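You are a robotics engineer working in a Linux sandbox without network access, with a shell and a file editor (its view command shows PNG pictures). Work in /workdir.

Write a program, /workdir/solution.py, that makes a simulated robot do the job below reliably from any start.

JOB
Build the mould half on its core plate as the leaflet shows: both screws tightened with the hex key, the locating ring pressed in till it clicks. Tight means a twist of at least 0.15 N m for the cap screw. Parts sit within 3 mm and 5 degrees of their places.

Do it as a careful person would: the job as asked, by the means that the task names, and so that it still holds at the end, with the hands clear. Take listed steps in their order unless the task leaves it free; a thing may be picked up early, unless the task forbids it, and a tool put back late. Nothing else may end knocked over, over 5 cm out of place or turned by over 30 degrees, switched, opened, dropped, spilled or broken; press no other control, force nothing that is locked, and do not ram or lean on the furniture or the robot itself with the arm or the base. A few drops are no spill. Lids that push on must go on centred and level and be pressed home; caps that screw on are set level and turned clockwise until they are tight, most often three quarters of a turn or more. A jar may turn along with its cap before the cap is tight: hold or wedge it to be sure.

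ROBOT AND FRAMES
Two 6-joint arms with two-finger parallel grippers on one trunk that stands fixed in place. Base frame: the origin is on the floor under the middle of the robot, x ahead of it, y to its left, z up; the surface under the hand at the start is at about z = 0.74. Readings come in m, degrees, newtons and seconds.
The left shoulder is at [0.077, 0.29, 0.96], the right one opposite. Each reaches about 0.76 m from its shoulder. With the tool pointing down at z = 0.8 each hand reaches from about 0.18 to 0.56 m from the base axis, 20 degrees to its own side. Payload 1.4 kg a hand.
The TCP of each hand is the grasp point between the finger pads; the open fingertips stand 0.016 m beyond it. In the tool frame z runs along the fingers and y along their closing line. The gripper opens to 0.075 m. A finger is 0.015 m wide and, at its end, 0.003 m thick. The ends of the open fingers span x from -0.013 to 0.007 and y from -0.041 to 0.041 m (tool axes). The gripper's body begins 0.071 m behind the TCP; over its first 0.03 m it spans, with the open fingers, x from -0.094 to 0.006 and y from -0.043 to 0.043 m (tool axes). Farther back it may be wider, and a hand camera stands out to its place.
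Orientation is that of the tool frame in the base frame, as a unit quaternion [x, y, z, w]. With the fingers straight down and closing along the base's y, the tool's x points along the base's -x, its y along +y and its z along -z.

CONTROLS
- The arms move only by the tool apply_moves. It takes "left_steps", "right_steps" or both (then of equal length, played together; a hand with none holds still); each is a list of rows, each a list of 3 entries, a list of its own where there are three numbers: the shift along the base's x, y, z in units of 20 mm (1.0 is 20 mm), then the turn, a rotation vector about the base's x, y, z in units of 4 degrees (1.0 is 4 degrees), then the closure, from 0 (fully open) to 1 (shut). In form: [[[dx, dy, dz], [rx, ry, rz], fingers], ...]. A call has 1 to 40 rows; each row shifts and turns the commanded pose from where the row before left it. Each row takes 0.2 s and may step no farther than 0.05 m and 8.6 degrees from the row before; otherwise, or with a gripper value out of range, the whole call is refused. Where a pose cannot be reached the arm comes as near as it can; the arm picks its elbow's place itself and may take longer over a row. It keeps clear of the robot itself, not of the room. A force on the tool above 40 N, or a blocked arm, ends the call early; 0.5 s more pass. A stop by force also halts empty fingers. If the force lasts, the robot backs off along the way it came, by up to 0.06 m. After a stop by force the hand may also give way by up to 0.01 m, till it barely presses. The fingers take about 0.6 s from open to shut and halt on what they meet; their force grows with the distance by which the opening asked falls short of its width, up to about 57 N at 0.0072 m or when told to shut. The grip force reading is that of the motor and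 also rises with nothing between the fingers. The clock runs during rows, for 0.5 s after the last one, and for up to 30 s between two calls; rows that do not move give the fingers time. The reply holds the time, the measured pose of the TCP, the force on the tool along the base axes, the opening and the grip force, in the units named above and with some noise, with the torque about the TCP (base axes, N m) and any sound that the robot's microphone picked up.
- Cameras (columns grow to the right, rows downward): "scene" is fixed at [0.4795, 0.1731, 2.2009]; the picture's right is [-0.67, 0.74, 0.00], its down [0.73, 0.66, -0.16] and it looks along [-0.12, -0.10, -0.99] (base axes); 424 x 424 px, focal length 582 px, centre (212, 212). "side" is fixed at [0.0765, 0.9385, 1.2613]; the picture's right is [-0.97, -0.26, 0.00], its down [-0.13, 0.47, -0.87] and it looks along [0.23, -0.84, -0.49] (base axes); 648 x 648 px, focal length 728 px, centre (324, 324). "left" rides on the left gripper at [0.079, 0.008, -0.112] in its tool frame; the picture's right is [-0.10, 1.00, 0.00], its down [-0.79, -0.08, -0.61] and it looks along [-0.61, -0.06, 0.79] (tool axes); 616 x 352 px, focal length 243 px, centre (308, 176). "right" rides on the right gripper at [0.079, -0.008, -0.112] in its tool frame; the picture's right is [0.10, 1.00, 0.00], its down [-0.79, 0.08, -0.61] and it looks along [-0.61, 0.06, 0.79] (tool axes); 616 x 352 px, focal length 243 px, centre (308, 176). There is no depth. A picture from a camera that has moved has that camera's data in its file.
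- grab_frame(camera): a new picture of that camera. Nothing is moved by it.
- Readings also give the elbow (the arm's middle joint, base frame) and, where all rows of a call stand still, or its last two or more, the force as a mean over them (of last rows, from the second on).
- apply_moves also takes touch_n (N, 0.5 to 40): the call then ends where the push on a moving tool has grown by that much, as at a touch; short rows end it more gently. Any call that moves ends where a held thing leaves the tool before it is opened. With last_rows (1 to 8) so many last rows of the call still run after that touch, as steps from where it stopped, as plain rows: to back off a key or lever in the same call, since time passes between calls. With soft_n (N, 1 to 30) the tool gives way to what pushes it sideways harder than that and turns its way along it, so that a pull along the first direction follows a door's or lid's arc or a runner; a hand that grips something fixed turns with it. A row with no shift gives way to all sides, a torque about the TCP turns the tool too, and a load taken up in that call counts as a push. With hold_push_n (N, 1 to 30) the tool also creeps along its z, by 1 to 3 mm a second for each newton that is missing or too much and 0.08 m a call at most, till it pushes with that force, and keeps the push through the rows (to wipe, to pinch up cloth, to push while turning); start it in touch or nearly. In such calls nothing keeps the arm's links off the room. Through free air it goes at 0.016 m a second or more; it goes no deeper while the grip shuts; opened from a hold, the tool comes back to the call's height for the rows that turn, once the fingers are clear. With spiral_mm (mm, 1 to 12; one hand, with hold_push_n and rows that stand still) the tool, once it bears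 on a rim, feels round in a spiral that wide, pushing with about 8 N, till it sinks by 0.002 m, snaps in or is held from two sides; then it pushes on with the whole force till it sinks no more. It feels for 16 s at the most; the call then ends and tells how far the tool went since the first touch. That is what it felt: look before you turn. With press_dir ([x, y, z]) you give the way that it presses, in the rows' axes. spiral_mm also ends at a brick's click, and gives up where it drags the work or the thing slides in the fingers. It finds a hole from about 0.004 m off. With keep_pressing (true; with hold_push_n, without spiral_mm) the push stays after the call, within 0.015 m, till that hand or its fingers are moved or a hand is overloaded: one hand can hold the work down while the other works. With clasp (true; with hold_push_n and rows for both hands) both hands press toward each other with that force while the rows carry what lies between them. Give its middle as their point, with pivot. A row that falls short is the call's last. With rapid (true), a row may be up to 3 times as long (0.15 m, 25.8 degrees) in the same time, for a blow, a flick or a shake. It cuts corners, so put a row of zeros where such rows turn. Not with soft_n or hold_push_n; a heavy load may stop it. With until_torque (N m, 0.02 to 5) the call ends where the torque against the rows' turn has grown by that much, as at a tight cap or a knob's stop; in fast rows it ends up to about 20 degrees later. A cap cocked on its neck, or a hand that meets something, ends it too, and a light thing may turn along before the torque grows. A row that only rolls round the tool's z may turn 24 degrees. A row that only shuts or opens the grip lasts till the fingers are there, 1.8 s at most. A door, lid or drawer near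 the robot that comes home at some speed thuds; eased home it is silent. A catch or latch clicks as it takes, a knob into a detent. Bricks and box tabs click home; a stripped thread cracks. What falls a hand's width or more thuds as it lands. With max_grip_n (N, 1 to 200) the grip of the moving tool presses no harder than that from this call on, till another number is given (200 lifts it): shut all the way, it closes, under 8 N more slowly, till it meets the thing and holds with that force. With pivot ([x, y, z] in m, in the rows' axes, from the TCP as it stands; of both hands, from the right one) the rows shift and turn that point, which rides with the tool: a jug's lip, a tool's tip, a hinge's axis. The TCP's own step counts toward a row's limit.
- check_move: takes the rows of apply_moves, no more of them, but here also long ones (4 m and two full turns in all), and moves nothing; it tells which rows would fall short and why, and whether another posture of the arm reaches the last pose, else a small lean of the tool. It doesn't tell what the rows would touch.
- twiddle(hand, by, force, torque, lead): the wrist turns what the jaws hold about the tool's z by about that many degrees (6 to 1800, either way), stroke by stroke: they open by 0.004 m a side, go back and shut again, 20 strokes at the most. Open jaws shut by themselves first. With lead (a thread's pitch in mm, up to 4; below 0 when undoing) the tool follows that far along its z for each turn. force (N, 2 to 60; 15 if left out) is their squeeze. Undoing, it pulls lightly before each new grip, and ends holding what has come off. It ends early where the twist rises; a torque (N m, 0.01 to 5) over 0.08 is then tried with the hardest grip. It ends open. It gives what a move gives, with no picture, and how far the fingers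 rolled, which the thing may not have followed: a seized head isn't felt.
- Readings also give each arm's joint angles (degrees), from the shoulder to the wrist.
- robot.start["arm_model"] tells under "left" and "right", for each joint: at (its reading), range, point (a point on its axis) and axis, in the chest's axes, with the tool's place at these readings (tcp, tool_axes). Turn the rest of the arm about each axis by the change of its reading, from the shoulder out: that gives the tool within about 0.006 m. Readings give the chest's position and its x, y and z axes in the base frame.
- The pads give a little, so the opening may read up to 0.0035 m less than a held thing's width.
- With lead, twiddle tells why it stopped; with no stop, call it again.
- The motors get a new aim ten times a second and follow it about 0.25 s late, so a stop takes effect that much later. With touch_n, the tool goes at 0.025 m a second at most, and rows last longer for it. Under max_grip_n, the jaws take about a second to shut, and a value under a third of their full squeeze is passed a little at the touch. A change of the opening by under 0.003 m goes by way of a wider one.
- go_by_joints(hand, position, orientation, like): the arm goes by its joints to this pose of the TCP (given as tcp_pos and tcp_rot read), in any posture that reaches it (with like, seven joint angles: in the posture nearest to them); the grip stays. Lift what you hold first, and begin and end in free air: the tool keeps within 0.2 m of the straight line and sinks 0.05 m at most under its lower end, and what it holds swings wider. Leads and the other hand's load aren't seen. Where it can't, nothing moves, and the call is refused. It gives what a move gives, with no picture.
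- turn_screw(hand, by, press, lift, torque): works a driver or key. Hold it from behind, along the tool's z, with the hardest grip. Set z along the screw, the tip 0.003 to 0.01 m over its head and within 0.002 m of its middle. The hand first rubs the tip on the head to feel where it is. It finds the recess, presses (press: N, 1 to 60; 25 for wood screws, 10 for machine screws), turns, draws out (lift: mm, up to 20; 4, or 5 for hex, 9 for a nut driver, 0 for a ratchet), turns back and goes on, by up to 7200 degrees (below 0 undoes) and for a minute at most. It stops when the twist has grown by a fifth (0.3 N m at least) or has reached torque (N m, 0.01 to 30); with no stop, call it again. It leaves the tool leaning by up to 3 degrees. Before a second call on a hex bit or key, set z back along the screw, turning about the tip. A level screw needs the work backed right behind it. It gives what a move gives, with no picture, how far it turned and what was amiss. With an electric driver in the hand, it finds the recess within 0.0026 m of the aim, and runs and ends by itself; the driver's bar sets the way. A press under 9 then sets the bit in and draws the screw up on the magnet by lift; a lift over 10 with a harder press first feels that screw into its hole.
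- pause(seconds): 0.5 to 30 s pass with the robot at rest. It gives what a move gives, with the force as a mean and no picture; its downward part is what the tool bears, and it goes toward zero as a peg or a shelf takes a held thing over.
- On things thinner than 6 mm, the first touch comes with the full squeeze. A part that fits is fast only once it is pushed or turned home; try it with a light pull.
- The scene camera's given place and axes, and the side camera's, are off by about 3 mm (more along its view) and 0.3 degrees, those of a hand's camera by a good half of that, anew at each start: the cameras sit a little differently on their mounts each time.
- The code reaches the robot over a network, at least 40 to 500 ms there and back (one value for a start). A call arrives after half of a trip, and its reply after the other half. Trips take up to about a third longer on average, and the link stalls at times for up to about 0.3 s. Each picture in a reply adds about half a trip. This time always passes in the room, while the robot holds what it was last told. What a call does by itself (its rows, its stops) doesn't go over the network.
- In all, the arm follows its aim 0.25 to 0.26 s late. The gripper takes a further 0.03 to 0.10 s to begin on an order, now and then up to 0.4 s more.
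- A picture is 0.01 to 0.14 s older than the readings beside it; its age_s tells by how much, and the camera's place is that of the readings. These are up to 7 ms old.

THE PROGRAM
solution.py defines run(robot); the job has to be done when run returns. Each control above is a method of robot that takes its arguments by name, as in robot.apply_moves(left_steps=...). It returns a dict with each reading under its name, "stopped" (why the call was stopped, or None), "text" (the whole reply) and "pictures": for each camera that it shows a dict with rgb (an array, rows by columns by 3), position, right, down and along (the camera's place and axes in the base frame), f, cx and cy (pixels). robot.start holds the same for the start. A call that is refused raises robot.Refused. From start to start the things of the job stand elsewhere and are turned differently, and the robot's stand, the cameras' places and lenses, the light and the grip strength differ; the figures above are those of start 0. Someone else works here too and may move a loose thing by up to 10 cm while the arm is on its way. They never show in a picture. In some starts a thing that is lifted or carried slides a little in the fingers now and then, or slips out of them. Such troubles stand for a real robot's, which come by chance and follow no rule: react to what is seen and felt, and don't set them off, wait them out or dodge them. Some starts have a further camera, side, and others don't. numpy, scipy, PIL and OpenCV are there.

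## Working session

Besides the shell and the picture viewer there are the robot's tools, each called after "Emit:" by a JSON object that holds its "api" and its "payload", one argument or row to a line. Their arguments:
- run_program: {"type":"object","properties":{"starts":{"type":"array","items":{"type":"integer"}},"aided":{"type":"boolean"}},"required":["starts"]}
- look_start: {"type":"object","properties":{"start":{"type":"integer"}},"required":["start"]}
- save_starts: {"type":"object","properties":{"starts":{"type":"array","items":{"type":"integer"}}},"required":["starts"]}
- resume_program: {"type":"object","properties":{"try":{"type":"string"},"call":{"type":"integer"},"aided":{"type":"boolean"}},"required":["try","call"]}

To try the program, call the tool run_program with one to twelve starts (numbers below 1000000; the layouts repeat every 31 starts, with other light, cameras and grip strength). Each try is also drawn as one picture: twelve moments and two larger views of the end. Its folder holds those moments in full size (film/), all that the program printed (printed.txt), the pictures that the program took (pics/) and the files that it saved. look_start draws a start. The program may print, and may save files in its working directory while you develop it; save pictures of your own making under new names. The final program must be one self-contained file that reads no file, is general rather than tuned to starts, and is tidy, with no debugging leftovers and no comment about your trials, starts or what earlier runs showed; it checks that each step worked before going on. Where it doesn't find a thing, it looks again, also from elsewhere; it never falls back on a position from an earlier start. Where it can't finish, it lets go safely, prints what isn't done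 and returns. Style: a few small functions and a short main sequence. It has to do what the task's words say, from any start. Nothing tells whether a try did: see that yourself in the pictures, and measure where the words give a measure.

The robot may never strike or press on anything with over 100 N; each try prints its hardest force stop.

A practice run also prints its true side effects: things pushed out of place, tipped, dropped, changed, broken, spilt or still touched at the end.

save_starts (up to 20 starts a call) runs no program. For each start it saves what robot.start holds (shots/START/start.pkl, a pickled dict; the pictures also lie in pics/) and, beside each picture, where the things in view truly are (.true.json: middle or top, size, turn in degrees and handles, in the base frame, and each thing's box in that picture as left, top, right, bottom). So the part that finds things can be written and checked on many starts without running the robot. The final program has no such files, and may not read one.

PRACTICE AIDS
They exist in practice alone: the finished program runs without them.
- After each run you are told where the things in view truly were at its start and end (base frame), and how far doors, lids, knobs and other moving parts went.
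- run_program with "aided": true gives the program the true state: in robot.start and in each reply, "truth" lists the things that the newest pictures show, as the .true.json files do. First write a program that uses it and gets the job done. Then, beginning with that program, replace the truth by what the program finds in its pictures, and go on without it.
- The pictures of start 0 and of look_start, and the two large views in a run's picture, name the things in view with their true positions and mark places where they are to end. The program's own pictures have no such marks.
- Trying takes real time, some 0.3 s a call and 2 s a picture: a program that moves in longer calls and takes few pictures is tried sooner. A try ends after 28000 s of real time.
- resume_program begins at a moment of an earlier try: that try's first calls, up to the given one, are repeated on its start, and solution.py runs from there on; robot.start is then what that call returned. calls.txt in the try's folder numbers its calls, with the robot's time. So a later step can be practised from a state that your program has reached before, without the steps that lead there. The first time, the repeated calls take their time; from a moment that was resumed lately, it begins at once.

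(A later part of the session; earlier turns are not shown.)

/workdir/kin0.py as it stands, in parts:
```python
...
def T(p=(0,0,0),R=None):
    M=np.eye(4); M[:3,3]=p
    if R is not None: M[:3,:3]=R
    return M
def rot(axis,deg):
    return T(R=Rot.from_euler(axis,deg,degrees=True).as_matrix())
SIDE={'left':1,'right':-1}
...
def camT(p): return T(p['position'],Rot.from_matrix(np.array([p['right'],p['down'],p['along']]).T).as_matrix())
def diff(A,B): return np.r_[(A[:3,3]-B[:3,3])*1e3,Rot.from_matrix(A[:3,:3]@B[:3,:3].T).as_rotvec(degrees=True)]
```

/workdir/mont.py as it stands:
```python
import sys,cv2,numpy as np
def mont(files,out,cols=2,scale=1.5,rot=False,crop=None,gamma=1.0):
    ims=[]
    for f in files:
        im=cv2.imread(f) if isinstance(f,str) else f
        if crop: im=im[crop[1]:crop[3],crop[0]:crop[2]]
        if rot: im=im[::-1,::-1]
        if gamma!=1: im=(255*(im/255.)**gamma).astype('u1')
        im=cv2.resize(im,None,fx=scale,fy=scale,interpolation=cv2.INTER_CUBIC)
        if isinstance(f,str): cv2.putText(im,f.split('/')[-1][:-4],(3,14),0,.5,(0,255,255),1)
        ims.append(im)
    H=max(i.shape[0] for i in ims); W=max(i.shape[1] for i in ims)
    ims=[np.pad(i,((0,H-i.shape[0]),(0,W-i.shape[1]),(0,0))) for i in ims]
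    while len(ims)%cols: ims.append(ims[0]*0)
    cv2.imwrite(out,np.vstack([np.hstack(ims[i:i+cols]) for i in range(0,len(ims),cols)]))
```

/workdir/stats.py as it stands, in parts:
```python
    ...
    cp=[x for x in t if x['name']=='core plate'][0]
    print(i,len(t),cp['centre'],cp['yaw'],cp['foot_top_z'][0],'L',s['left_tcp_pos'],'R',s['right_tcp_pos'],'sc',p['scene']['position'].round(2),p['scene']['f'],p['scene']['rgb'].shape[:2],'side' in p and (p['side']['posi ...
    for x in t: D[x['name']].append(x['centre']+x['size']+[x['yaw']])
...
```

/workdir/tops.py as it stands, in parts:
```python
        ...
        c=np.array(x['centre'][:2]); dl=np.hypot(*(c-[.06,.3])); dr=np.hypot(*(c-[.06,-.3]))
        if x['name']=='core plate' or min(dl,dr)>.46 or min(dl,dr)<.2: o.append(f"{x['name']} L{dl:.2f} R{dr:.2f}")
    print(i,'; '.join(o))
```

```bash
cd /workdir; ls runs; grep -H "^T[01]" runs/*/printed.txt; cat runs/*5_start4/printed.txt | cut -c1-170 | sed -n '1,30p;120,200p'
```

```text
003_start4
004_start4
005_start0
005_start13
005_start4
005_start5
runs/005_start0/printed.txt:T0 4307.671881437302
runs/005_start0/printed.txt:T1 4473.321555137634
runs/005_start13/printed.txt:T0 4310.117679357529
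runs/005_start13/printed.txt:T1 4497.164370536804
runs/005_start4/printed.txt:T0 4309.441157817841
runs/005_start4/printed.txt:T1 4485.143053293228
runs/005_start5/printed.txt:T0 4311.240621805191
runs/005_start5/printed.txt:T1 4487.694251298904
T0 4309.441157817841
left go [251.2 451.3 960.2] err [ 1.2   1.3   0.2  -0.    0.   -0.34] F [2.1, 1.3, 1.6] w 0.0749 stop None t 1.6 real 1.0
right go [ 250.3 -451.4  958.3] err [ 0.3  -1.4  -1.7   0.42  0.24  0.2 ] F [1.8, -1.0, 0.3] w 0.0749 stop None t 3.4 real 1.0
left go [454.   89.7 919.9] err [ 0.63  1.62  0.29 -0.01 -0.38  0.69] F [-1.6, 0.4, -0.6] w 0.0749 stop None t 9.7 real 2.8
left pause [454.   89.6 920. ] err [ 0.63  1.52  0.39 -0.01 -0.38  0.69] F [-1.2, 0.4, -1.1] w 0.0749 stop None t 10.9 real 0.8
left go [439.4  90.8 919.2] err [-0.07 -1.11 -3.39  0.39  0.15 -0.37] F [-0.1, -0.1, -0.7] w 0.0749 stop None t 12.9 real 1.0
left pause [439.5  90.8 919.3] err [ 0.03 -1.11 -3.29  0.39  0.15 -0.37] F [-0.8, 0.5, -0.8] w 0.0749 stop None t 14.1 real 0.5
left go [402.5  39.4 894.8] err [ 0.08 -0.93 -0.56 -0.53 -0.08 -0.21] F [-1.6, 1.5, 0.2] w 0.0749 stop None t 16.4 real 1.4
left pause [402.6  39.4 894.9] err [ 0.18 -0.93 -0.46 -0.53 -0.08 -0.21] F [-2.0, 0.2, -0.4] w 0.0749 stop None t 17.6 real 1.0
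left go [371.8  60.  913.7] err [ 0.13 -1.68 -2.78  0.01 -0.   -0.55] F [0.5, -0.5, -0.1] w 0.0749 stop None t 20.1 real 1.1
left pause [371.8  60.  913.7] err [ 0.13 -1.68 -2.78  0.01 -0.   -0.55] F [0.9, -1.3, -0.1] w 0.0749 stop None t 21.3 real 0.5
left go [399.1  37.8 904. ] err [-0.26 -1.59  1.02  0.1  -0.33 -0.42] F [1.7, -2.6, 0.8] w 0.0749 stop None t 23.7 real 1.4
left pause [399.2  38.  903.8] err [-0.16 -1.39  0.82  0.04 -0.16 -0.28] F [0.6, -0.2, -0.2] w 0.0749 stop None t 24.9 real 0.7
left go [380.   22.3 878.3] err [-0.37  1.15 -0.58 -0.03 -0.17 -0.21] F [-4.8, 4.6, -1.2] w 0.0749 stop None t 27.2 real 0.9
left pause [380.3  22.2 878.3] err [-0.07  1.05 -0.58 -0.03 -0.16 -0.32] F [-1.2, 0.8, -0.4] w 0.0749 stop None t 28.4 real 0.7
left go [355.7  82.5 924.7] err [-0.93 -0.16 -2.22  0.47  0.21  0.19] F [1.8, -1.7, 0.6] w 0.0749 stop None t 30.7 real 1.0
left pause [355.7  82.5 924.6] err [-0.93 -0.16 -2.32  0.47  0.21  0.19] F [1.1, 0.0, 0.1] w 0.0749 stop None t 32.1 real 0.7
left go [360.2  21.6 894. ] err [ 1.3   1.83  2.1  -0.16 -0.19  0.06] F [0.1, 1.1, -0.3] w 0.0749 stop None t 34.2 real 0.9
left pause [360.2  21.5 894.1] err [ 1.3   1.73  2.2  -0.16 -0.19  0.06] F [-1.1, 1.2, -0.3] w 0.0749 stop None t 35.5 real 0.9
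left go [336.8  21.6 884. ] err [ 1.69  0.77 -1.61  0.64  0.48 -0.16] F [0.9, -1.1, 0.8] w 0.0749 stop None t 37.3 real 1.2
left pause [336.8  21.6 884. ] err [ 1.69  0.77 -1.61  0.64  0.48 -0.16] F [1.0, -1.5, -1.0] w 0.0749 stop None t 38.6 real 0.9
left go [368.6  31.5 915.9] err [ 1.41  0.06 -2.24  0.65  0.21 -0.27] F [-0.4, -1.2, -0.5] w 0.0749 stop None t 40.5 real 1.0
left pause [368.6  31.5 915.9] err [ 1.41  0.06 -2.24  0.65  0.21 -0.27] F [-0.2, -0.2, 0.2] w 0.0749 stop None t 41.7 real 0.6
left go [368.2  16.9 878.8] err [ 0.84  1.17 -0.84  0.23 -0.27 -0.43] F [-1.8, 1.8, 0.1] w 0.0749 stop None t 43.6 real 0.8
left pause [368.2  16.7 878.9] err [ 0.84  0.97 -0.74  0.13 -0.39 -0.42] F [-0.8, 0.9, -0.2] w 0.0749 stop None t 44.9 real 0.7
left go [389.3  16.1 917.8] err [-1.18  0.1   0.49  0.03 -0.16 -0.55] F [-1.6, 1.5, -1.8] w 0.0749 stop None t 46.7 real 0.7
left pause [389.4  16.1 917.8] err [-1.08  0.1   0.49  0.03 -0.16 -0.55] F [-2.1, 1.6, -0.6] w 0.0749 stop None t 48.0 real 0.6
left go [273.8 334.1 858.2] err [ 1.28 -2.64  0.24 -0.14 -0.11  0.21] F [1.1, -0.4, -0.1] w 0.0749 stop None t 52.1 real 2.1
left pause [273.8 334.1 858.2] err [ 1.28 -2.64  0.24 -0.14 -0.11  0.21] F [1.5, -1.3, 0.2] w 0.0749 stop None t 53.4 real 1.1
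left go [302.5 323.  907.9] err [ 0.06 -0.79 -0.4   0.33 -0.52 -0.53] F [-1.4, -1.6, -0.3] w 0.0749 stop None t 57.5 real 2.6
left pause [423.8 100.2 901.2] err [ 2.8   0.2   1.2  -0.07 -0.31  0.57] F [-1.9, 1.3, 0.1] w 0.0749 stop None t 230.8 real 0.8
left pause [423.8 100.2 901.2] err [ 2.8   0.2   1.2  -0.07 -0.31  0.57] F [-1.6, 1.7, -0.7] w 0.0749 stop None t 232.6 real 0.8
[1, 0, 0]
left go [424.5 100.  901.1] err [ 2.5   0.    1.1  -0.04 -0.2   0.57] F [-1.9, 1.7, -1.0] w 0.0749 stop None t 233.5 real 0.7
left pause [424.5 100.  901.1] err [ 2.5   0.    1.1  -0.04 -0.2   0.57] F [-1.1, 0.9, 0.1] w 0.0749 stop None t 235.2 real 0.7
left pause [424.6  99.9 901.2] err [ 2.6  -0.1   1.2  -0.04 -0.2   0.57] F [-1.6, 0.9, -0.7] w 0.0749 stop None t 237.0 real 0.9
left pause [424.6  99.9 901.2] err [ 2.6  -0.1   1.2  -0.04 -0.2   0.57] F [-1.3, 0.4, 0.3] w 0.0749 stop None t 238.7 real 0.9
[-1, 0, 0]
left go [424.8 100.2 901.3] err [ 3.8   0.2   1.3  -0.07 -0.31  0.57] F [0.6, 0.6, 0.6] w 0.0749 stop None t 239.7 real 0.5
left pause [424.8 100.3 901.2] err [ 3.8   0.3   1.2  -0.04 -0.2   0.57] F [0.0, 0.4, 1.0] w 0.0749 stop None t 241.4 real 0.7
left pause [424.8 100.3 901.2] err [ 3.8   0.3   1.2  -0.04 -0.2   0.57] F [-0.1, -0.1, 0.2] w 0.0749 stop None t 243.2 real 0.8
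left pause [424.8 100.3 901.1] err [ 3.8   0.3   1.1  -0.04 -0.2   0.57] F [-0.4, 0.5, 0.9] w 0.0749 stop None t 244.9 real 0.8
[0, 1, 0]
left go [425.4 100.8 901.4] err [ 4.4  -0.2   1.4  -0.07 -0.31  0.57] F [3.8, -1.7, 0.5] w 0.0749 stop None t 245.8 real 0.6
left pause [425.1 100.3 901.1] err [ 4.1  -0.7   1.1  -0.04 -0.2   0.57] F [-0.3, 0.0, 0.3] w 0.0749 stop None t 247.6 real 0.9
left pause [425.  100.4 901.1] err [ 4.   -0.6   1.1  -0.04 -0.2   0.57] F [0.7, -0.2, -0.1] w 0.0749 stop None t 249.4 real 0.7
left pause [425.  100.4 901. ] err [ 4.   -0.6   1.   -0.04 -0.2   0.57] F [-0.3, -0.6, -0.1] w 0.0749 stop None t 251.1 real 0.6
[0, -0.5, 0]
left go [425.  100.4 901. ] err [ 4.   -0.1   1.   -0.04 -0.2   0.57] F [0.6, -0.2, -0.6] w 0.0749 stop None t 252.0 real 0.4
left pause [425.  100.4 901. ] err [ 4.   -0.1   1.   -0.04 -0.2   0.57] F [0.5, 0.1, 0.7] w 0.0749 stop None t 253.8 real 0.7
left pause [425.  100.4 901. ] err [ 4.   -0.1   1.   -0.04 -0.2   0.57] F [0.6, 0.7, 0.6] w 0.0749 stop None t 255.6 real 0.6
left pause [424.9 100.5 900.9] err [ 3.9   0.    0.9  -0.04 -0.2   0.57] F [-0.4, -0.4, 1.1] w 0.0749 stop None t 257.4 real 2.6
[0, 0, -1]
left go [424.1 100.7 900. ] err [ 3.1   0.2   1.    0.   -0.09  0.45] F [1.0, -0.6, 0.6] w 0.0749 stop None t 258.3 real 0.4
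left pause [424.1 100.8 900. ] err [ 3.1   0.3   1.    0.   -0.09  0.45] F [0.9, -0.2, 0.5] w 0.0749 stop None t 260.1 real 0.8
left pause [424.  100.8 900. ] err [ 3.    0.3   1.    0.   -0.09  0.45] F [0.7, 0.3, -0.2] w 0.0749 stop None t 261.8 real 0.6
left pause [424.  100.8 899.9] err [ 3.    0.3   0.9   0.   -0.09  0.45] F [-0.2, 0.3, 0.0] w 0.0749 stop None t 263.6 real 0.8
[0, 0, -20]
left go [424.9 100.6 883.1] err [ 3.9   0.1   4.1  -0.22 -0.5   0.34] F [0.7, -1.0, 1.7] w 0.0749 stop None t 264.6 real 0.5
left pause [424.9 100.8 883. ] err [ 3.9   0.3   4.   -0.08 -0.42  0.35] F [0.1, 0.8, 0.1] w 0.0749 stop None t 266.3 real 0.7
left pause [424.9 100.8 883. ] err [ 3.9   0.3   4.   -0.08 -0.42  0.35] F [0.4, -1.4, 0.7] w 0.0749 stop None t 268.0 real 0.6
left pause [424.8 100.9 882.9] err [ 3.8   0.4   3.9  -0.08 -0.42  0.35] F [0.0, -0.4, 0.1] w 0.0749 stop None t 269.8 real 0.6
T1 4485.143053293228
```

```bash
cd /workdir; cat > ld.py <<'E'
import pickle,numpy as np,cv2
from kin0 import *
from mont import mont
np.set_printoptions(precision=2,suppress=True,linewidth=170)
def pics(run):
    L=pickle.load(open(f'runs/{run}/log.pkl','rb')); out=[]; last=None
    for n,kw,o,tag in L:
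        if 'left_tcp_pos' in o: last=o
        elif n=='grab_frame':
            h=kw['camera']; out.append(dict(h=h,tag=tag,p=o['pictures'][h],last=last,truth=o.get('truth')))
    return out
E
python3 -c "
from ld import *
P=pics('005_start5')+pics('005_start13')
sel=[]
for t in ('support plate','pin retainer','ejector plate','return spring','spacer block','clamp plate','core insert','ejector pin'):
    a=[p for p in P if p['tag']==t]; sel+=[a[0],a[-2]] if t!='ejector pin' else a[::3]
mont([p['p']['rgb'][:230,:,::-1].copy() for p in sel],'v/a.png',3,1.05)
"
```

```text
(no output)
```

View /workdir/v/a.png

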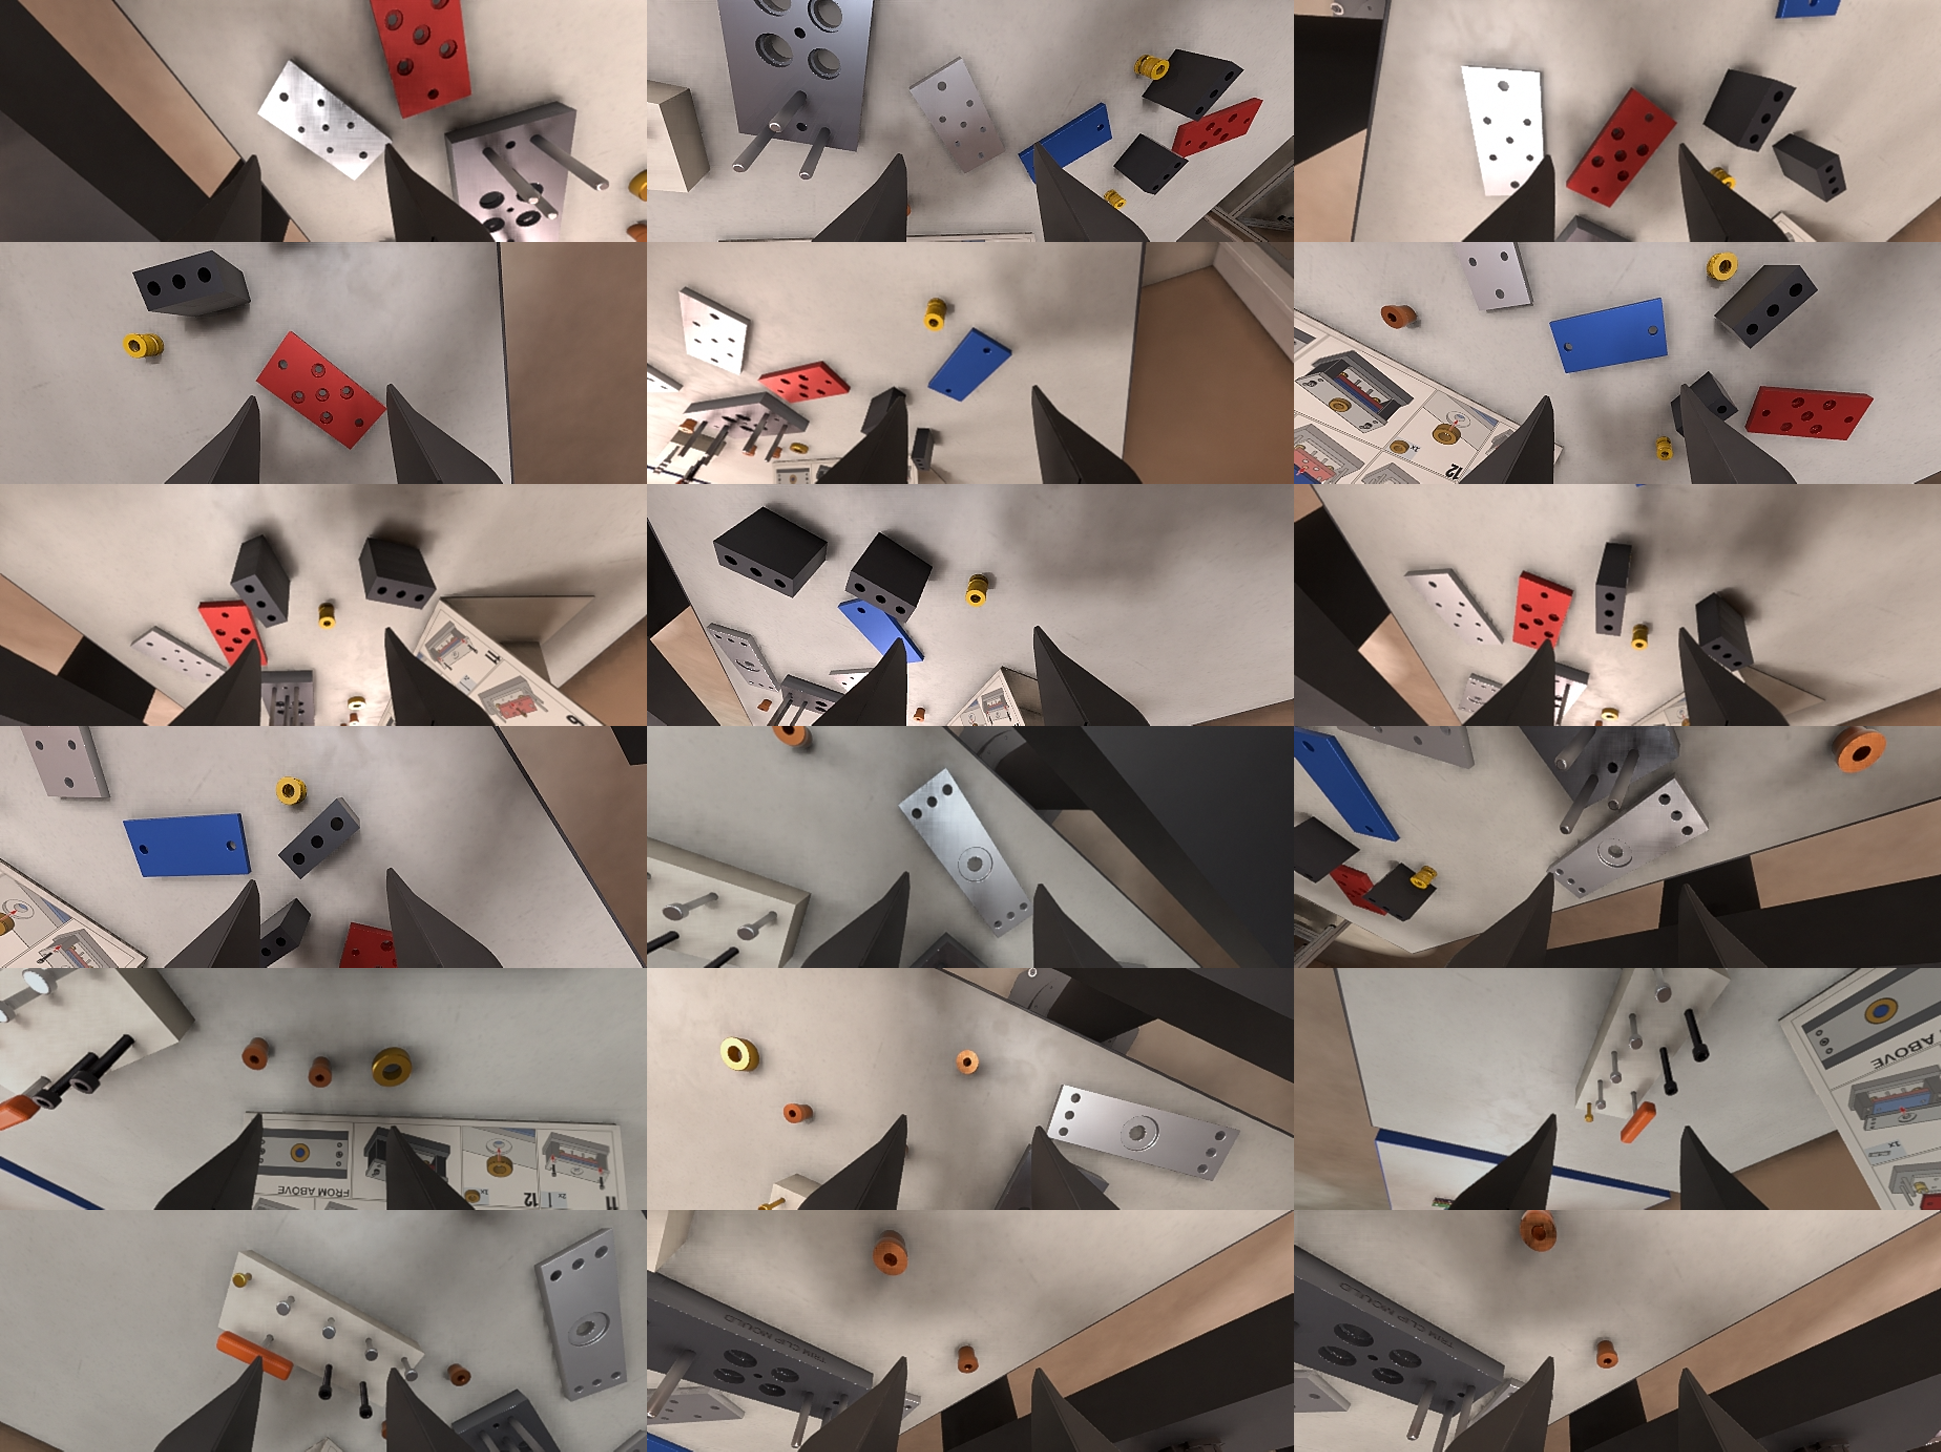

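```bash
cd /workdir; grep -n "right go" runs/005_start13/printed.txt | tail -9 | cut -c1-200; cat > vis0.py <<'E'
import numpy as np,cv2
from kin0 import *
from scipy.ndimage import map_coordinates
inv=np.linalg.inv
def ap(M,P): return P@M[:3,:3].T+M[:3,3]
def tw(x): return T(x[:3],Rot.from_rotvec(x[3:],degrees=True).as_matrix())
def circle(x,y,z,r,n):
    a=(np.arange(n)+.5)*2*np.pi/n; c,s=np.cos(a),np.sin(a)
    return np.c_[x+r*c,y+r*s,z+0*a,-s,c,0*a]
def seg(a,b,n):
    a,b=np.array(a,float),np.array(b,float); t=((np.arange(n)+.5)/n)[:,None]
    return np.c_[a+t*(b-a),0*t+(b-a)/np.linalg.norm(b-a)]
def outline(S,S0,eye,step=2.):
    out=[]
    for s,s0 in zip(S,S0):
        k=s[0]
        if k=='hole': out.append(circle(*s[1:],max(12,int(6.3*s0[4]/step))))
        elif k=='cyl':
            _,x,y,z0,z1,r=s; n=max(12,int(6.3*s0[5]/step))
            out+=[circle(x,y,z0,r,n),circle(x,y,z1,r,n)]
            d=np.hypot(eye[0]-x,eye[1]-y); a=np.arctan2(eye[1]-y,eye[0]-x); b=np.arccos(min(1,r/d))
            for t in (a+b,a-b): out.append(seg((x+r*np.cos(t),y+r*np.sin(t),z0),(x+r*np.cos(t),y+r*np.sin(t),z1),max(1,int((s0[4]-s0[3])/step))))
        else:
            _,x,y,z0,z1,sx,sy=s; C=[(x+i*sx/2,y+j*sy/2) for i,j in ((1,1),(-1,1),(-1,-1),(1,-1))]
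            for i in range(4):
                for z in (z0,z1): out.append(seg((*C[i],z),(*C[(i+1)%4],z),int(s0[5+i%2]/step)))
                out.append(seg((*C[i],z0),(*C[i],z1),max(1,int((s0[4]-s0[3])/step))))
    return np.vstack(out)
def planes(s):
    if s[0]=='cyl':
        a=np.arange(16)*np.pi/8; n=np.c_[np.cos(a),np.sin(a),0*a]; d=n[:,:2]@s[1:3]+s[5]*.98
    else:
        n=np.array([[1,0,0],[-1,0,0],[0,1,0],[0,-1,0.]]); d=n[:,:2]@s[1:3]+np.array([s[5],s[5],s[6],s[6]])/2
    return np.r_[n,[[0,0,1],[0,0,-1]]],np.r_[d,s[4],-s[3]]
def hidden(P,eye,S,m=-.15):
    H=np.zeros(len(P),bool)
    for s in S:
        if s[0]=='hole': continue
        n,d=planes(s); den=(P-eye)@n.T; den[np.abs(den)<1e-9]=1e-9; t=(d+m-n@eye)/den
        H|=np.maximum(np.where(den<0,t,0).max(1),0)<np.minimum(np.where(den>0,t,1).min(1),1)
    return H
MASK={}
def gmask(h):
    if h not in MASK:
        m=np.zeros((352,616),'u1')
        poly=np.array([(120,258),(232,138),(250,138),(250,280),(300,280),(300,245),(374,243),(360,128),(378,128),(480,210),(505,255),(450,352),(170,352)])
        if h=='right': poly=np.c_[616-poly[:,0],poly[:,1]]
        cv2.fillPoly(m,[poly.astype('i4')],1); MASK[h]=m>0
    return MASK[h]
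class Pic:
    def __init__(s,p,h):
        s.p=p; s.h=h; s.f=p['f']; s.c=np.array([p['cx'],p['cy']])-.5; s.C=camT(p); s.C[:3,3]*=1e3
        im=np.sqrt(p['rgb'].astype('f4')+8)*24; im=cv2.GaussianBlur(im,(0,0),.6)
        s.g=np.concatenate([cv2.Scharr(im,-1,1,0),cv2.Scharr(im,-1,0,1)],2)/32
        s.mask=gmask(h) if h in SIDE else np.zeros(im.shape[:2],bool)
    def proj(s,P): return s.c+s.f*P[...,:2]/P[...,2:]
    def pts(s,M,E):
        P=ap(M,E[:,:3]); u=s.proj(P); t=s.proj(P+.01*E[:,3:]@M[:3,:3].T)-u; L=np.linalg.norm(t,axis=1,keepdims=True); t/=L
        return P,u,np.c_[-t[:,1],t[:,0]],L[:,0]*100
    def vis(s,M,S,E,others=()):
        P,u,n,L=s.pts(M,E); H,W=s.mask.shape
        ok=(P[:,2]>20)&(u[:,0]>2)&(u[:,1]>2)&(u[:,0]<W-3)&(u[:,1]<H-3)
        ok[ok]=~s.mask[u[ok,1].astype(int),u[ok,0].astype(int)]
        return ok&~hidden(E[:,:3],inv(M)[:3,3],S)
    def grad(s,u,n):
        x,y=u[...,0].astype('f4'),u[...,1].astype('f4')
        gx=cv2.remap(s.g[...,:3].copy(),x,y,cv2.INTER_CUBIC); gy=cv2.remap(s.g[...,3:].copy(),x,y,cv2.INTER_CUBIC)
        n=n[:,None,:,None]
        return np.linalg.norm(gx*n[:,:,0]+gy*n[:,:,1],axis=-1),np.linalg.norm(gy*n[:,:,0]-gx*n[:,:,1],axis=-1)
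    def shift(s,M,S,R=30,rolls=(-4,-2,0,2,4)):
        best=(-1,M)
        for a in rolls:
            M1=rot('z',a)@M; E=outline(S,S,inv(M1)[:3,3],3); E=E[s.vis(M1,S,E)]
            if len(E)<10: continue
            P,u,n,L=s.pts(M1,E)
            d=np.mgrid[-R:R+1:2,-R:R+1:2].reshape(2,-1).T/s.f
            Q=Rot.from_rotvec(np.c_[-d[:,1],d[:,0],0*d[:,0]]).as_matrix()
            gn,gt=s.grad(s.proj(np.einsum('kij,nj->nki',Q,P)),n); sc=((gn**2-gt**2)/(gn**2+gt**2+16)).mean(0); k=sc.argmax()
            if sc[k]>best[0]: best=(sc[k],T(R=Q[k])@M1)
        return best[1]
    def edges(s,u,n,R):
        o=np.arange(-R-1,R+1.01,.5); gn,gt=s.grad(u[:,None]+o[None,:,None]*n[:,None],n)
        g=gn[:,1:-1]; pk=(g>=gn[:,:-2])&(g>gn[:,2:])&(g>1.5*gt[:,1:-1])&(g>1.5)
        sc=pk*np.sqrt(g)*np.exp(-(o[1:-1]/R)**2); k=sc.argmax(1); i=np.arange(len(u)); a,b,c=gn[i,k],gn[i,k+1],gn[i,k+2]
        off=o[k+1]+.25*(a-c)/np.minimum(a-2*b+c,-1e-6)*pk[i,k]
        return off,pk[i,k]*b*b/(b*b+16)
    def jac(s,M,P,n):
        G=s.f/P[:,2:]*np.c_[n,-(n*P[:,:2]).sum(1)/P[:,2]]
        return np.c_[G,np.cross(P-M[:3,3],G)*np.pi/180]
    def fit(s,M,S,Rs=(8,6,5,4,3,3,2,2,2,2),prior=(20,5)):
        M=M.copy()
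        for R in Rs:
            E=outline(S,S,inv(M)[:3,3]); v=s.vis(M,S,E)
            if v.sum()<10: return M,0,9,0
            P,u,n,L=s.pts(M,E[v]); off,w=s.edges(u,n,R); J=s.jac(M,P,n); x=np.zeros(6)
            for _ in range(5):
                W=w*np.minimum(1,L)/(1+((off-J@x)/(R/5))**2)**2
                x=np.linalg.solve(J.T*W@J+np.diag(1/np.repeat(prior,3)**2),J.T@(W*off))
            M=T(M[:3,3])@tw(x)@T(R=M[:3,:3])
        s.res=(v,u+off[:,None]*n,n,W)
        return M,(w*(np.abs(off)<1)).mean(),np.sqrt((W*off**2).sum()/W.sum()),v.sum()
    def draw(s,items,k=2,im=None):
        if im is None: im=cv2.resize((255*(s.p['rgb'][...,::-1]/255.)**.7).astype('u1'),None,fx=k,fy=k,interpolation=cv2.INTER_CUBIC)
        for M,S in items:
            E=outline(S,S,inv(M)[:3,3]); E=E[s.vis(M,S,E)]
            for x,y in (s.pts(M,E)[1]+.5)*k: im[int(y),int(x)]=(0,255,0)
        return im
PM=(1,-1)
D0=dict(ch=22.,ix=18.,iy=14.,ir=11.8,gx=48.,gr=4.,gh=82.,px=76.,py=17.,pr=4.,ph=93.,sr=4.,cr=3.5)
def shapes(D):
    d=type('d',(),D); o={}
    o['core plate']=[('box',0,0,0,d.ch,180,90),('hole',0,0,d.ch,d.cr)]+[('hole',i*d.ix,j*d.iy,d.ch,d.ir) for i in PM for j in PM]+[('hole',i*d.px,0,d.ch,d.sr) for i in PM]+[('cyl',i*d.gx,0,d.ch,d.gh,d.gr) for i in PM]+[('cyl',i*d.px,j*d.py,d.ch,d.ph,d.pr) for i in PM for j in PM]
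    return o
def truthT(t): return T((t['centre'][0]*1e3,t['centre'][1]*1e3,t['foot_top_z'][0]*1e3))@rot('z',t['yaw'])
E
cat > t2.py <<'E'
from ld import *; from vis0 import *
S=shapes(D0)['core plate']; ims=[]
for r in ('005_start13',):
  for a in [a for a in pics(r) if a['tag']=='core plate'][::4]:
    p=Pic(a['p'],a['h']); W=truthT(a['truth'][0]); M0=inv(p.C)@W
    M,q,rms,n=p.fit(p.shift(M0,S),S); print(a['h'],q,rms,n,diff(W@inv(M),p.C))
    ims.append(p.draw([(M,S)],2)[:440,200:1100])
mont(ims,'v/a.png',2,1)
E
python3 t2.py
```

```text
91:right go [ 291.5 -132.1  896.6] err [-1.95  0.47  1.63  0.36 -0.16 -0.6 ] F [-0.9, -0.4, -0.7] w 0.0747 stop None t 217.4 real 1.3
93:right go [ 316.5 -225.9  850.7] err [ 0.62  0.25 -1.85 -0.19 -0.27 -0.12] F [0.3, 0.8, -0.3] w 0.0747 stop None t 223.8 real 2.1
95:right go [ 324.9 -222.6  854.7] err [-149.18  -14.23  -50.1   -27.09   16.61 -162.7 ] F [-0.8, -0.9, 0.1] w 0.0747 stop None t 227.3 real 0.9
97:right go [ 319.  -212.8  858.2] err [-125.75  -31.62  -64.04   21.95    3.39  177.85] F [0.7, 0.4, -0.1] w 0.0747 stop None t 230.6 real 0.8
99:right go [ 315.9 -212.4  858.7] err [-64.72  -7.89 -46.54   8.81  15.64 139.49] F [0.5, -0.6, -0.4] w 0.0747 stop None t 233.7 real 0.7
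101:right go [ 315.9 -212.1  858.6] err [-147.      9.1   -29.96    8.37   11.72  111.35] F [-0.1, -0.1, -0.7] w 0.0747 stop None t 236.7 real 0.6
103:right go [ 315.4 -212.   858.8] err [-146.87   50.72  -65.55   -1.97   20.54   45.41] F [-0.7, 0.1, -0.5] w 0.0747 stop None t 239.7 real 0.7
105:right go [ 339.2 -181.4  821.9] err [-146.45   51.23  -63.92   -5.55   31.9    37.81] F [-0.5, -1.6, 0.2] w 0.0747 stop None t 243.8 real 1.1
107:right go [ 158.8 -350.8  876.4] err [-91.2   99.2  -83.6   25.41  -9.5   73.02] F [1.5, 0.2, 0.7] w 0.0747 stop None t 249.9 real 2.0
left 0.6093739291810429 0.1848734049957525 1072 [ 9577.49  5811.1  -4649.6      1.9      1.59    -0.05]
left 0.5870202693490456 0.19891504599410412 955 [-3033.64  3198.07 -3219.9      2.49    -0.89     0.59]
left 0.6614919418276141 0.2209287546057194 1082 [ 6611.52  -210.39 -4552.93     4.      -0.2      0.55]
right 0.5913164850318863 0.19738328771478547 899 [-12477.97   4156.83  -7377.49     -0.87     -2.76      0.62]
right 0.6477652772023526 0.18436667719827055 1010 [-4905.86  1861.8  -6668.3     -0.61    -1.39     0.75]
right 0.634488716846245 0.19953426853744527 880 [ 11115.58   3827.39 -11009.88      0.54      0.42      1.84]
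```

View /workdir/v/a.png

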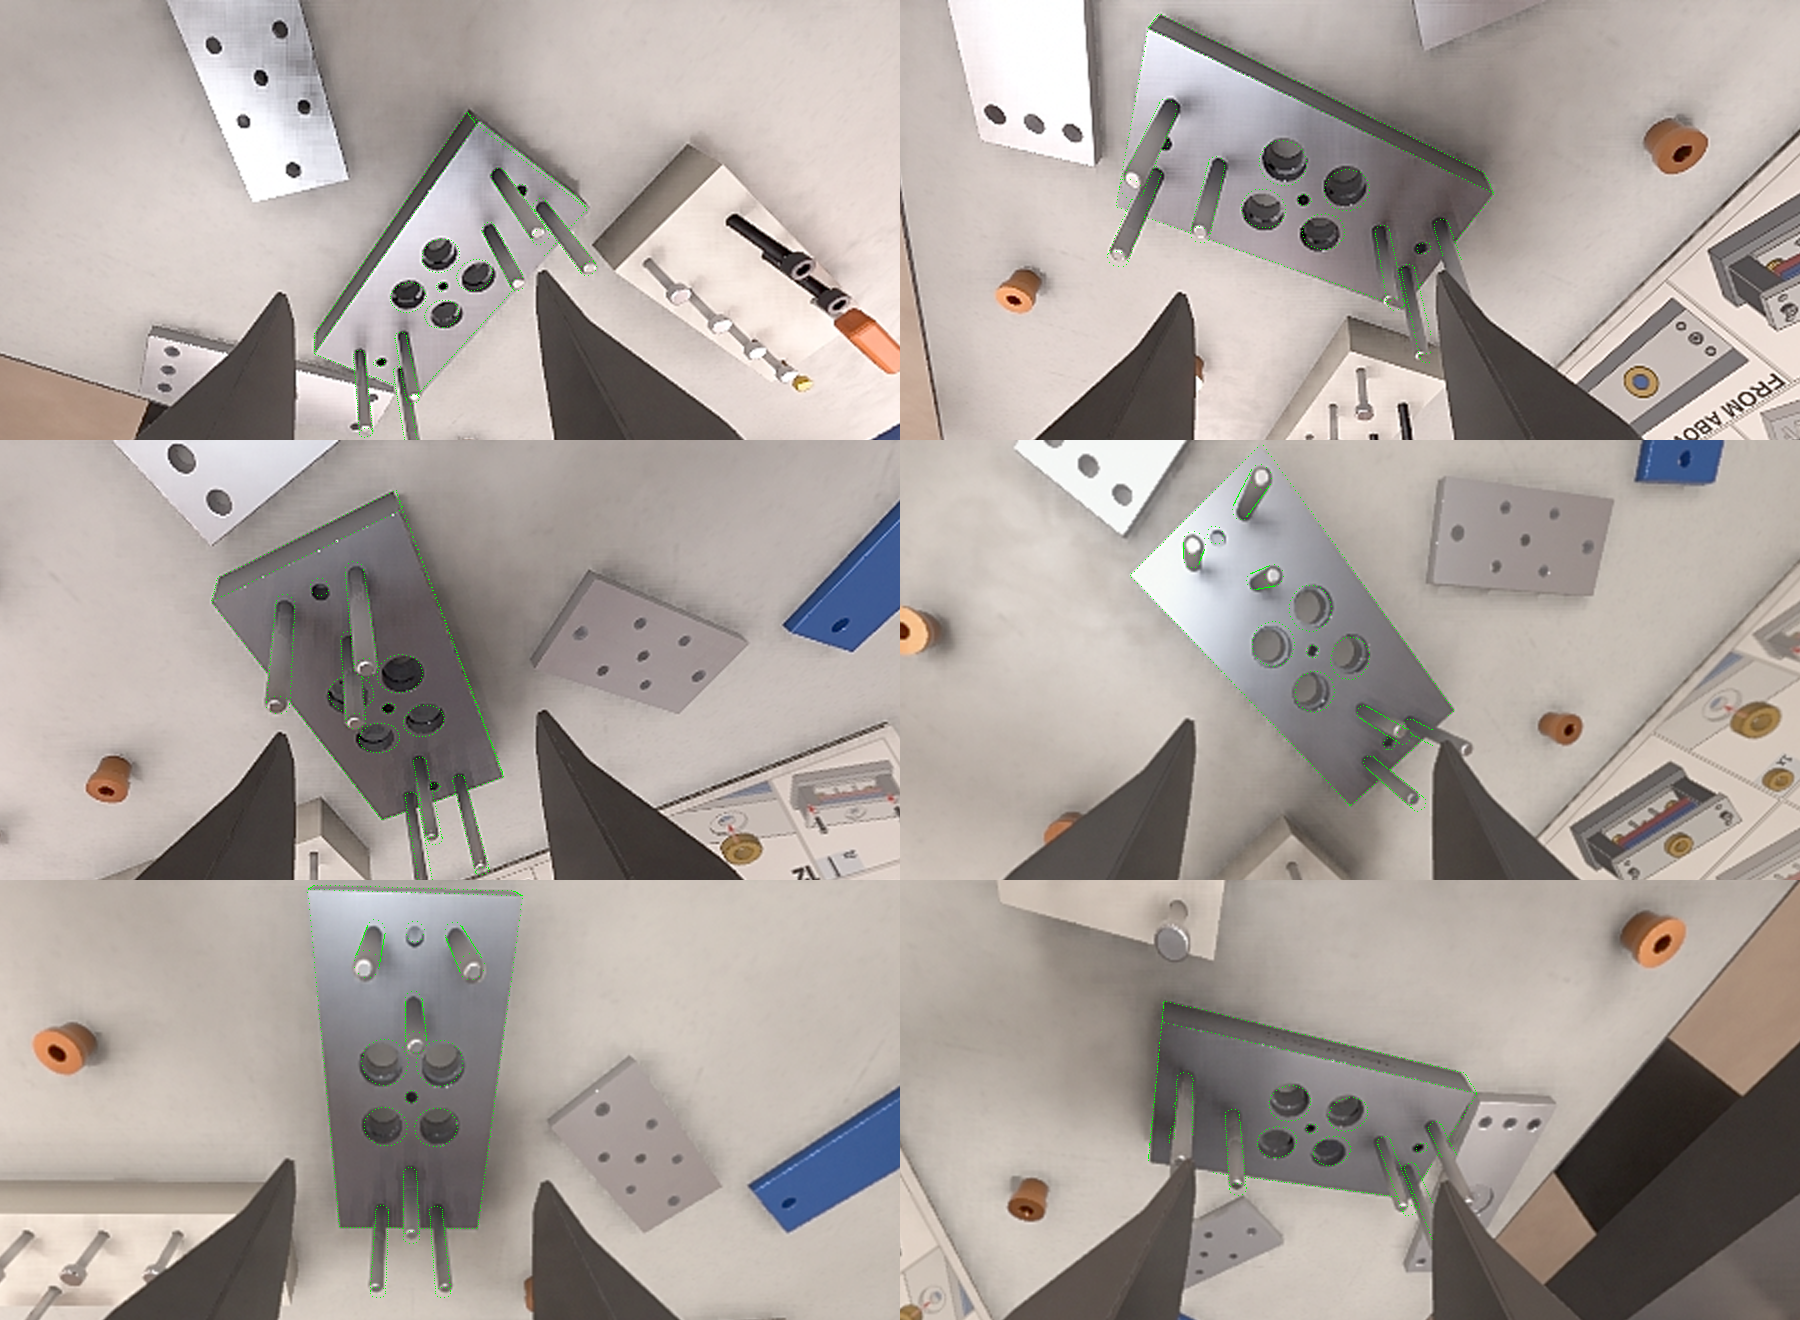

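```bash
cd /workdir; cat > ba.py <<'E'
from ld import *; from vis0 import *
import sys
D0=dict(ch=22.,ix=18.,iy=15.5,ir=11.8,gx=48.,gr=4.,gh=82.,px=76.,py=17.,pr=4.,ph=93.,sr=4.,cr=3.5,sx=76.,cbz=18.,cbr=9.5,
  s_gx=46.,s_gr=4.6,s_ix=18.,s_iy=15.5,s_ir=3.7,s_cr=3.7,s_h=10.,
  r_gx=46.,r_gr=4.6,r_ix=18.,r_iy=15.5,r_ir=6.6,r_h=12.,r_cz=8.,r_cr=3.7,
  e_gx=46.,e_gr=4.6,e_h=9.,
  c_px=76.,c_py=17.,c_pr=4.6,c_sr=4.6,c_rr=18.,c_rz=8.,c_hr=8.,c_h=12.,
  b_py=17.,b_pr=4.6,b_sr=4.6,b_h=62.,
  k_x=90.,k_y=20.,k_h=40.,k_sx=212.,k_sy=85.,k_r=3.,k_hz=71.,k_hr=6.,k_uz=59.,k_s0=10.,k_s1=60.,k_sy2=42.,k_sr=4.,k_sz=90.,k_st=98.,k_shr=6.5,k_kx=135.,k_kz=82.,k_kt=100.,k_kl=70.,k_kw=18.,k_kr=3.2)
def shapes(D):
    d=type('d',(),D); o={}
    o['core plate']=[('box',0,0,0,d.ch,180,90),('hole',0,0,d.ch,d.cr)]+[('hole',i*d.ix,j*d.iy,d.ch,d.ir) for i in PM for j in PM]+[('hole',i*d.sx,0,d.ch,d.sr) for i in PM]+[('cyl',i*d.gx,0,d.ch,d.gh,d.gr) for i in PM]+[('cyl',i*d.px,j*d.py,d.ch,d.ph,d.pr) for i in PM for j in PM]
    o['support plate']=[('box',0,0,0,d.s_h,116,56),('hole',0,0,d.s_h,d.s_cr)]+[('hole',i*d.s_ix,j*d.s_iy,d.s_h,d.s_ir) for i in PM for j in PM]+[('hole',i*d.s_gx,0,d.s_h,d.s_gr) for i in PM]
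    o['pin retainer']=[('box',0,0,0,d.r_h,116,56),('hole',0,0,d.r_h,d.r_ir)]+[('hole',i*d.r_ix,j*d.r_iy,d.r_h,d.r_ir) for i in PM for j in PM]+[('hole',i*d.r_gx,0,d.r_h,d.r_gr) for i in PM]
    o['ejector plate']=[('box',0,0,0,d.e_h,116,56)]+[('hole',i*d.e_gx,0,d.e_h,d.e_gr) for i in PM]
    o['clamp plate']=[('box',0,0,0,d.c_h,180,56),('hole',0,0,d.c_h,d.c_rr),('hole',0,0,d.c_rz,d.c_hr)]+[('hole',i*d.c_px,0,d.c_h,d.c_sr) for i in PM]+[('hole',i*d.c_px,j*d.c_py,d.c_h,d.c_pr) for i in PM for j in PM]
    o['spacer block']=[('box',0,0,0,d.b_h,24,56),('hole',0,0,d.b_h,d.b_sr)]+[('hole',0,j*d.b_py,d.b_h,d.b_pr) for j in PM]
    o['ejector pin']=[('box',d.k_x,d.k_y,0,d.k_h,d.k_sx,d.k_sy)]+[s for i in range(4) for s in (('cyl',45*i,0,d.k_h,d.k_hz,d.k_r),('cyl',45*i,0,d.k_hz,75,d.k_hr))]+[('cyl',180,0,d.k_h,d.k_uz,d.k_r),('cyl',180,0,d.k_uz,63,d.k_hr)]+[s for x in (d.k_s0,d.k_s1) for s in (('cyl',x,d.k_sy2,d.k_h,d.k_sz,d.k_sr),('cyl',x,d.k_sy2,d.k_sz,d.k_st,d.k_shr))]+[('cyl',d.k_kx,d.k_sy2,d.k_h,d.k_kz,d.k_kr),('box',d.k_kx,d.k_sy2,d.k_kz,d.k_kt,d.k_kl,d.k_kw)]
    return o
if __name__=='__main__':
  D=dict(D0); allims=[]
  for name in sys.argv[1:]:
    V=[]
    for r in ('005_start13','005_start4','005_start5','005_start0'):
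        for a in [a for a in pics(r) if a['tag']==name]:
            p=Pic(a['p'],a['h']); W=truthT([t for t in a['truth'] if t['name']==name][0]); W[2,3]=740; S=shapes(D)[name]
            M,q,rms,n=p.fit(p.shift(inv(p.C)@W,S),S)
            if q>.3: V.append([p,M,r,a,W])
    print(name,len(V))
    S0=shapes(D)[name]; keys=[k for k in D if shapes({**D,k:D[k]+.01})[name]!=S0]
    for R in (5,5,4,4,3,3,2,2,2,2):
        A=np.eye(len(keys))*.01; b=np.zeros(len(keys)); S=shapes(D)[name]; qs=[]
        for v in V:
            p=v[0]; v[1],q,rms,n=p.fit(v[1],S,(R,R)); M=v[1]; qs.append(q)
            if n==0: continue
            vis,um,nn,W=p.res; eye=inv(M)[:3,3]
            E=outline(S,S,eye)[vis]; P,u,_,_=p.pts(M,E); off=((um-u)*nn).sum(1); J=p.jac(M,P,nn)
            K=np.array([((p.pts(M,outline(shapes({**D,k:D[k]+.01})[name],S,eye)[vis])[1]-u)*nn).sum(1)*100 for k in keys]).T
            N=inv(J.T*W@J+1e-4*np.eye(6)); B=K.T*W@J
            A+=K.T*W@K-B@N@B.T; b+=K.T@(W*off)-B@N@(J.T@(W*off))
        x=np.linalg.solve(A,b)
        for k,dx in zip(keys,x): D[k]+=dx*1.3
    print(np.round(np.percentile(qs,[0,25,50,100]),2),{k:round(float(D[k]),2) for k in keys})
    if name=='core plate': pickle.dump([(v[2],v[0].h,v[0].C,v[1],v[4],v[3]['last'],q) for v,q in zip(V,qs)],open('corefits.pkl','wb'))
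    allims+=[v[0].draw([(v[1],S)],2)[:440,200:1100] for v in V[::3][:6]]
  mont(allims[:6],'v/a.png',2,1)
E
python3 ba.py "core plate" & python3 ba.py "support plate" "pin retainer" "ejector plate" "clamp plate" "spacer block"; wait; python3 ba.py "ejector pin"
```

```text
support plate 12
[0.77 0.88 0.96 0.99] {'s_gx': 45.83, 's_gr': 3.83, 's_ix': 16.93, 's_iy': 15.91, 's_ir': 2.99, 's_cr': 2.98, 's_h': 0.03}
pin retainer 12
[0.85 0.86 0.92 0.98] {'r_gx': 46.25, 'r_gr': 4.13, 'r_ix': 17.06, 'r_iy': 15.99, 'r_ir': 6.62, 'r_h': 9.94}
ejector plate 12
[0.72 0.92 0.95 0.98] {'e_gx': 46.24, 'e_gr': 4.12, 'e_h': 7.25}
clamp plate 12
[0.79 0.81 0.85 0.99] {'c_px': 74.47, 'c_py': 18.2, 'c_pr': 4.53, 'c_sr': 4.49, 'c_rr': 19.18, 'c_rz': 8.0, 'c_hr': 8.0, 'c_h': 11.77}
spacer block 12
[0.86 0.91 0.93 0.96] {'b_py': 18.19, 'b_pr': 3.84, 'b_sr': 3.82, 'b_h': 63.18}
core plate 96
[0.5  0.83 0.85 0.95] {'ch': 23.68, 'ix': 17.02, 'iy': 16.04, 'ir': 11.01, 'gx': 46.1, 'gr': 3.89, 'gh': 83.18, 'px': 74.1, 'py': 18.01, 'pr': 3.8, 'ph': 93.42, 'sr': 3.48, 'cr': 2.8, 'sx': 74.12}
ejector pin 18
[0.42 0.47 0.52 0.84] {'k_x': 89.69, 'k_y': 20.81, 'k_h': 36.35, 'k_sx': 210.62, 'k_sy': 86.12, 'k_r': 2.84, 'k_hz': 70.23, 'k_hr': 5.81, 'k_uz': 58.63, 'k_s0': 10.24, 'k_s1': 60.27, 'k_sy2': 43.32, 'k_sr': 4.18, 'k_sz': 87.38, 'k_st': 95.37, 'k_shr': 6.28, 'k_kx': 135.57, 'k_kz': 78.79, 'k_kt': 96.41, 'k_kl': 70.03, 'k_kw': 20.09, 'k_kr': 1.93}
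```

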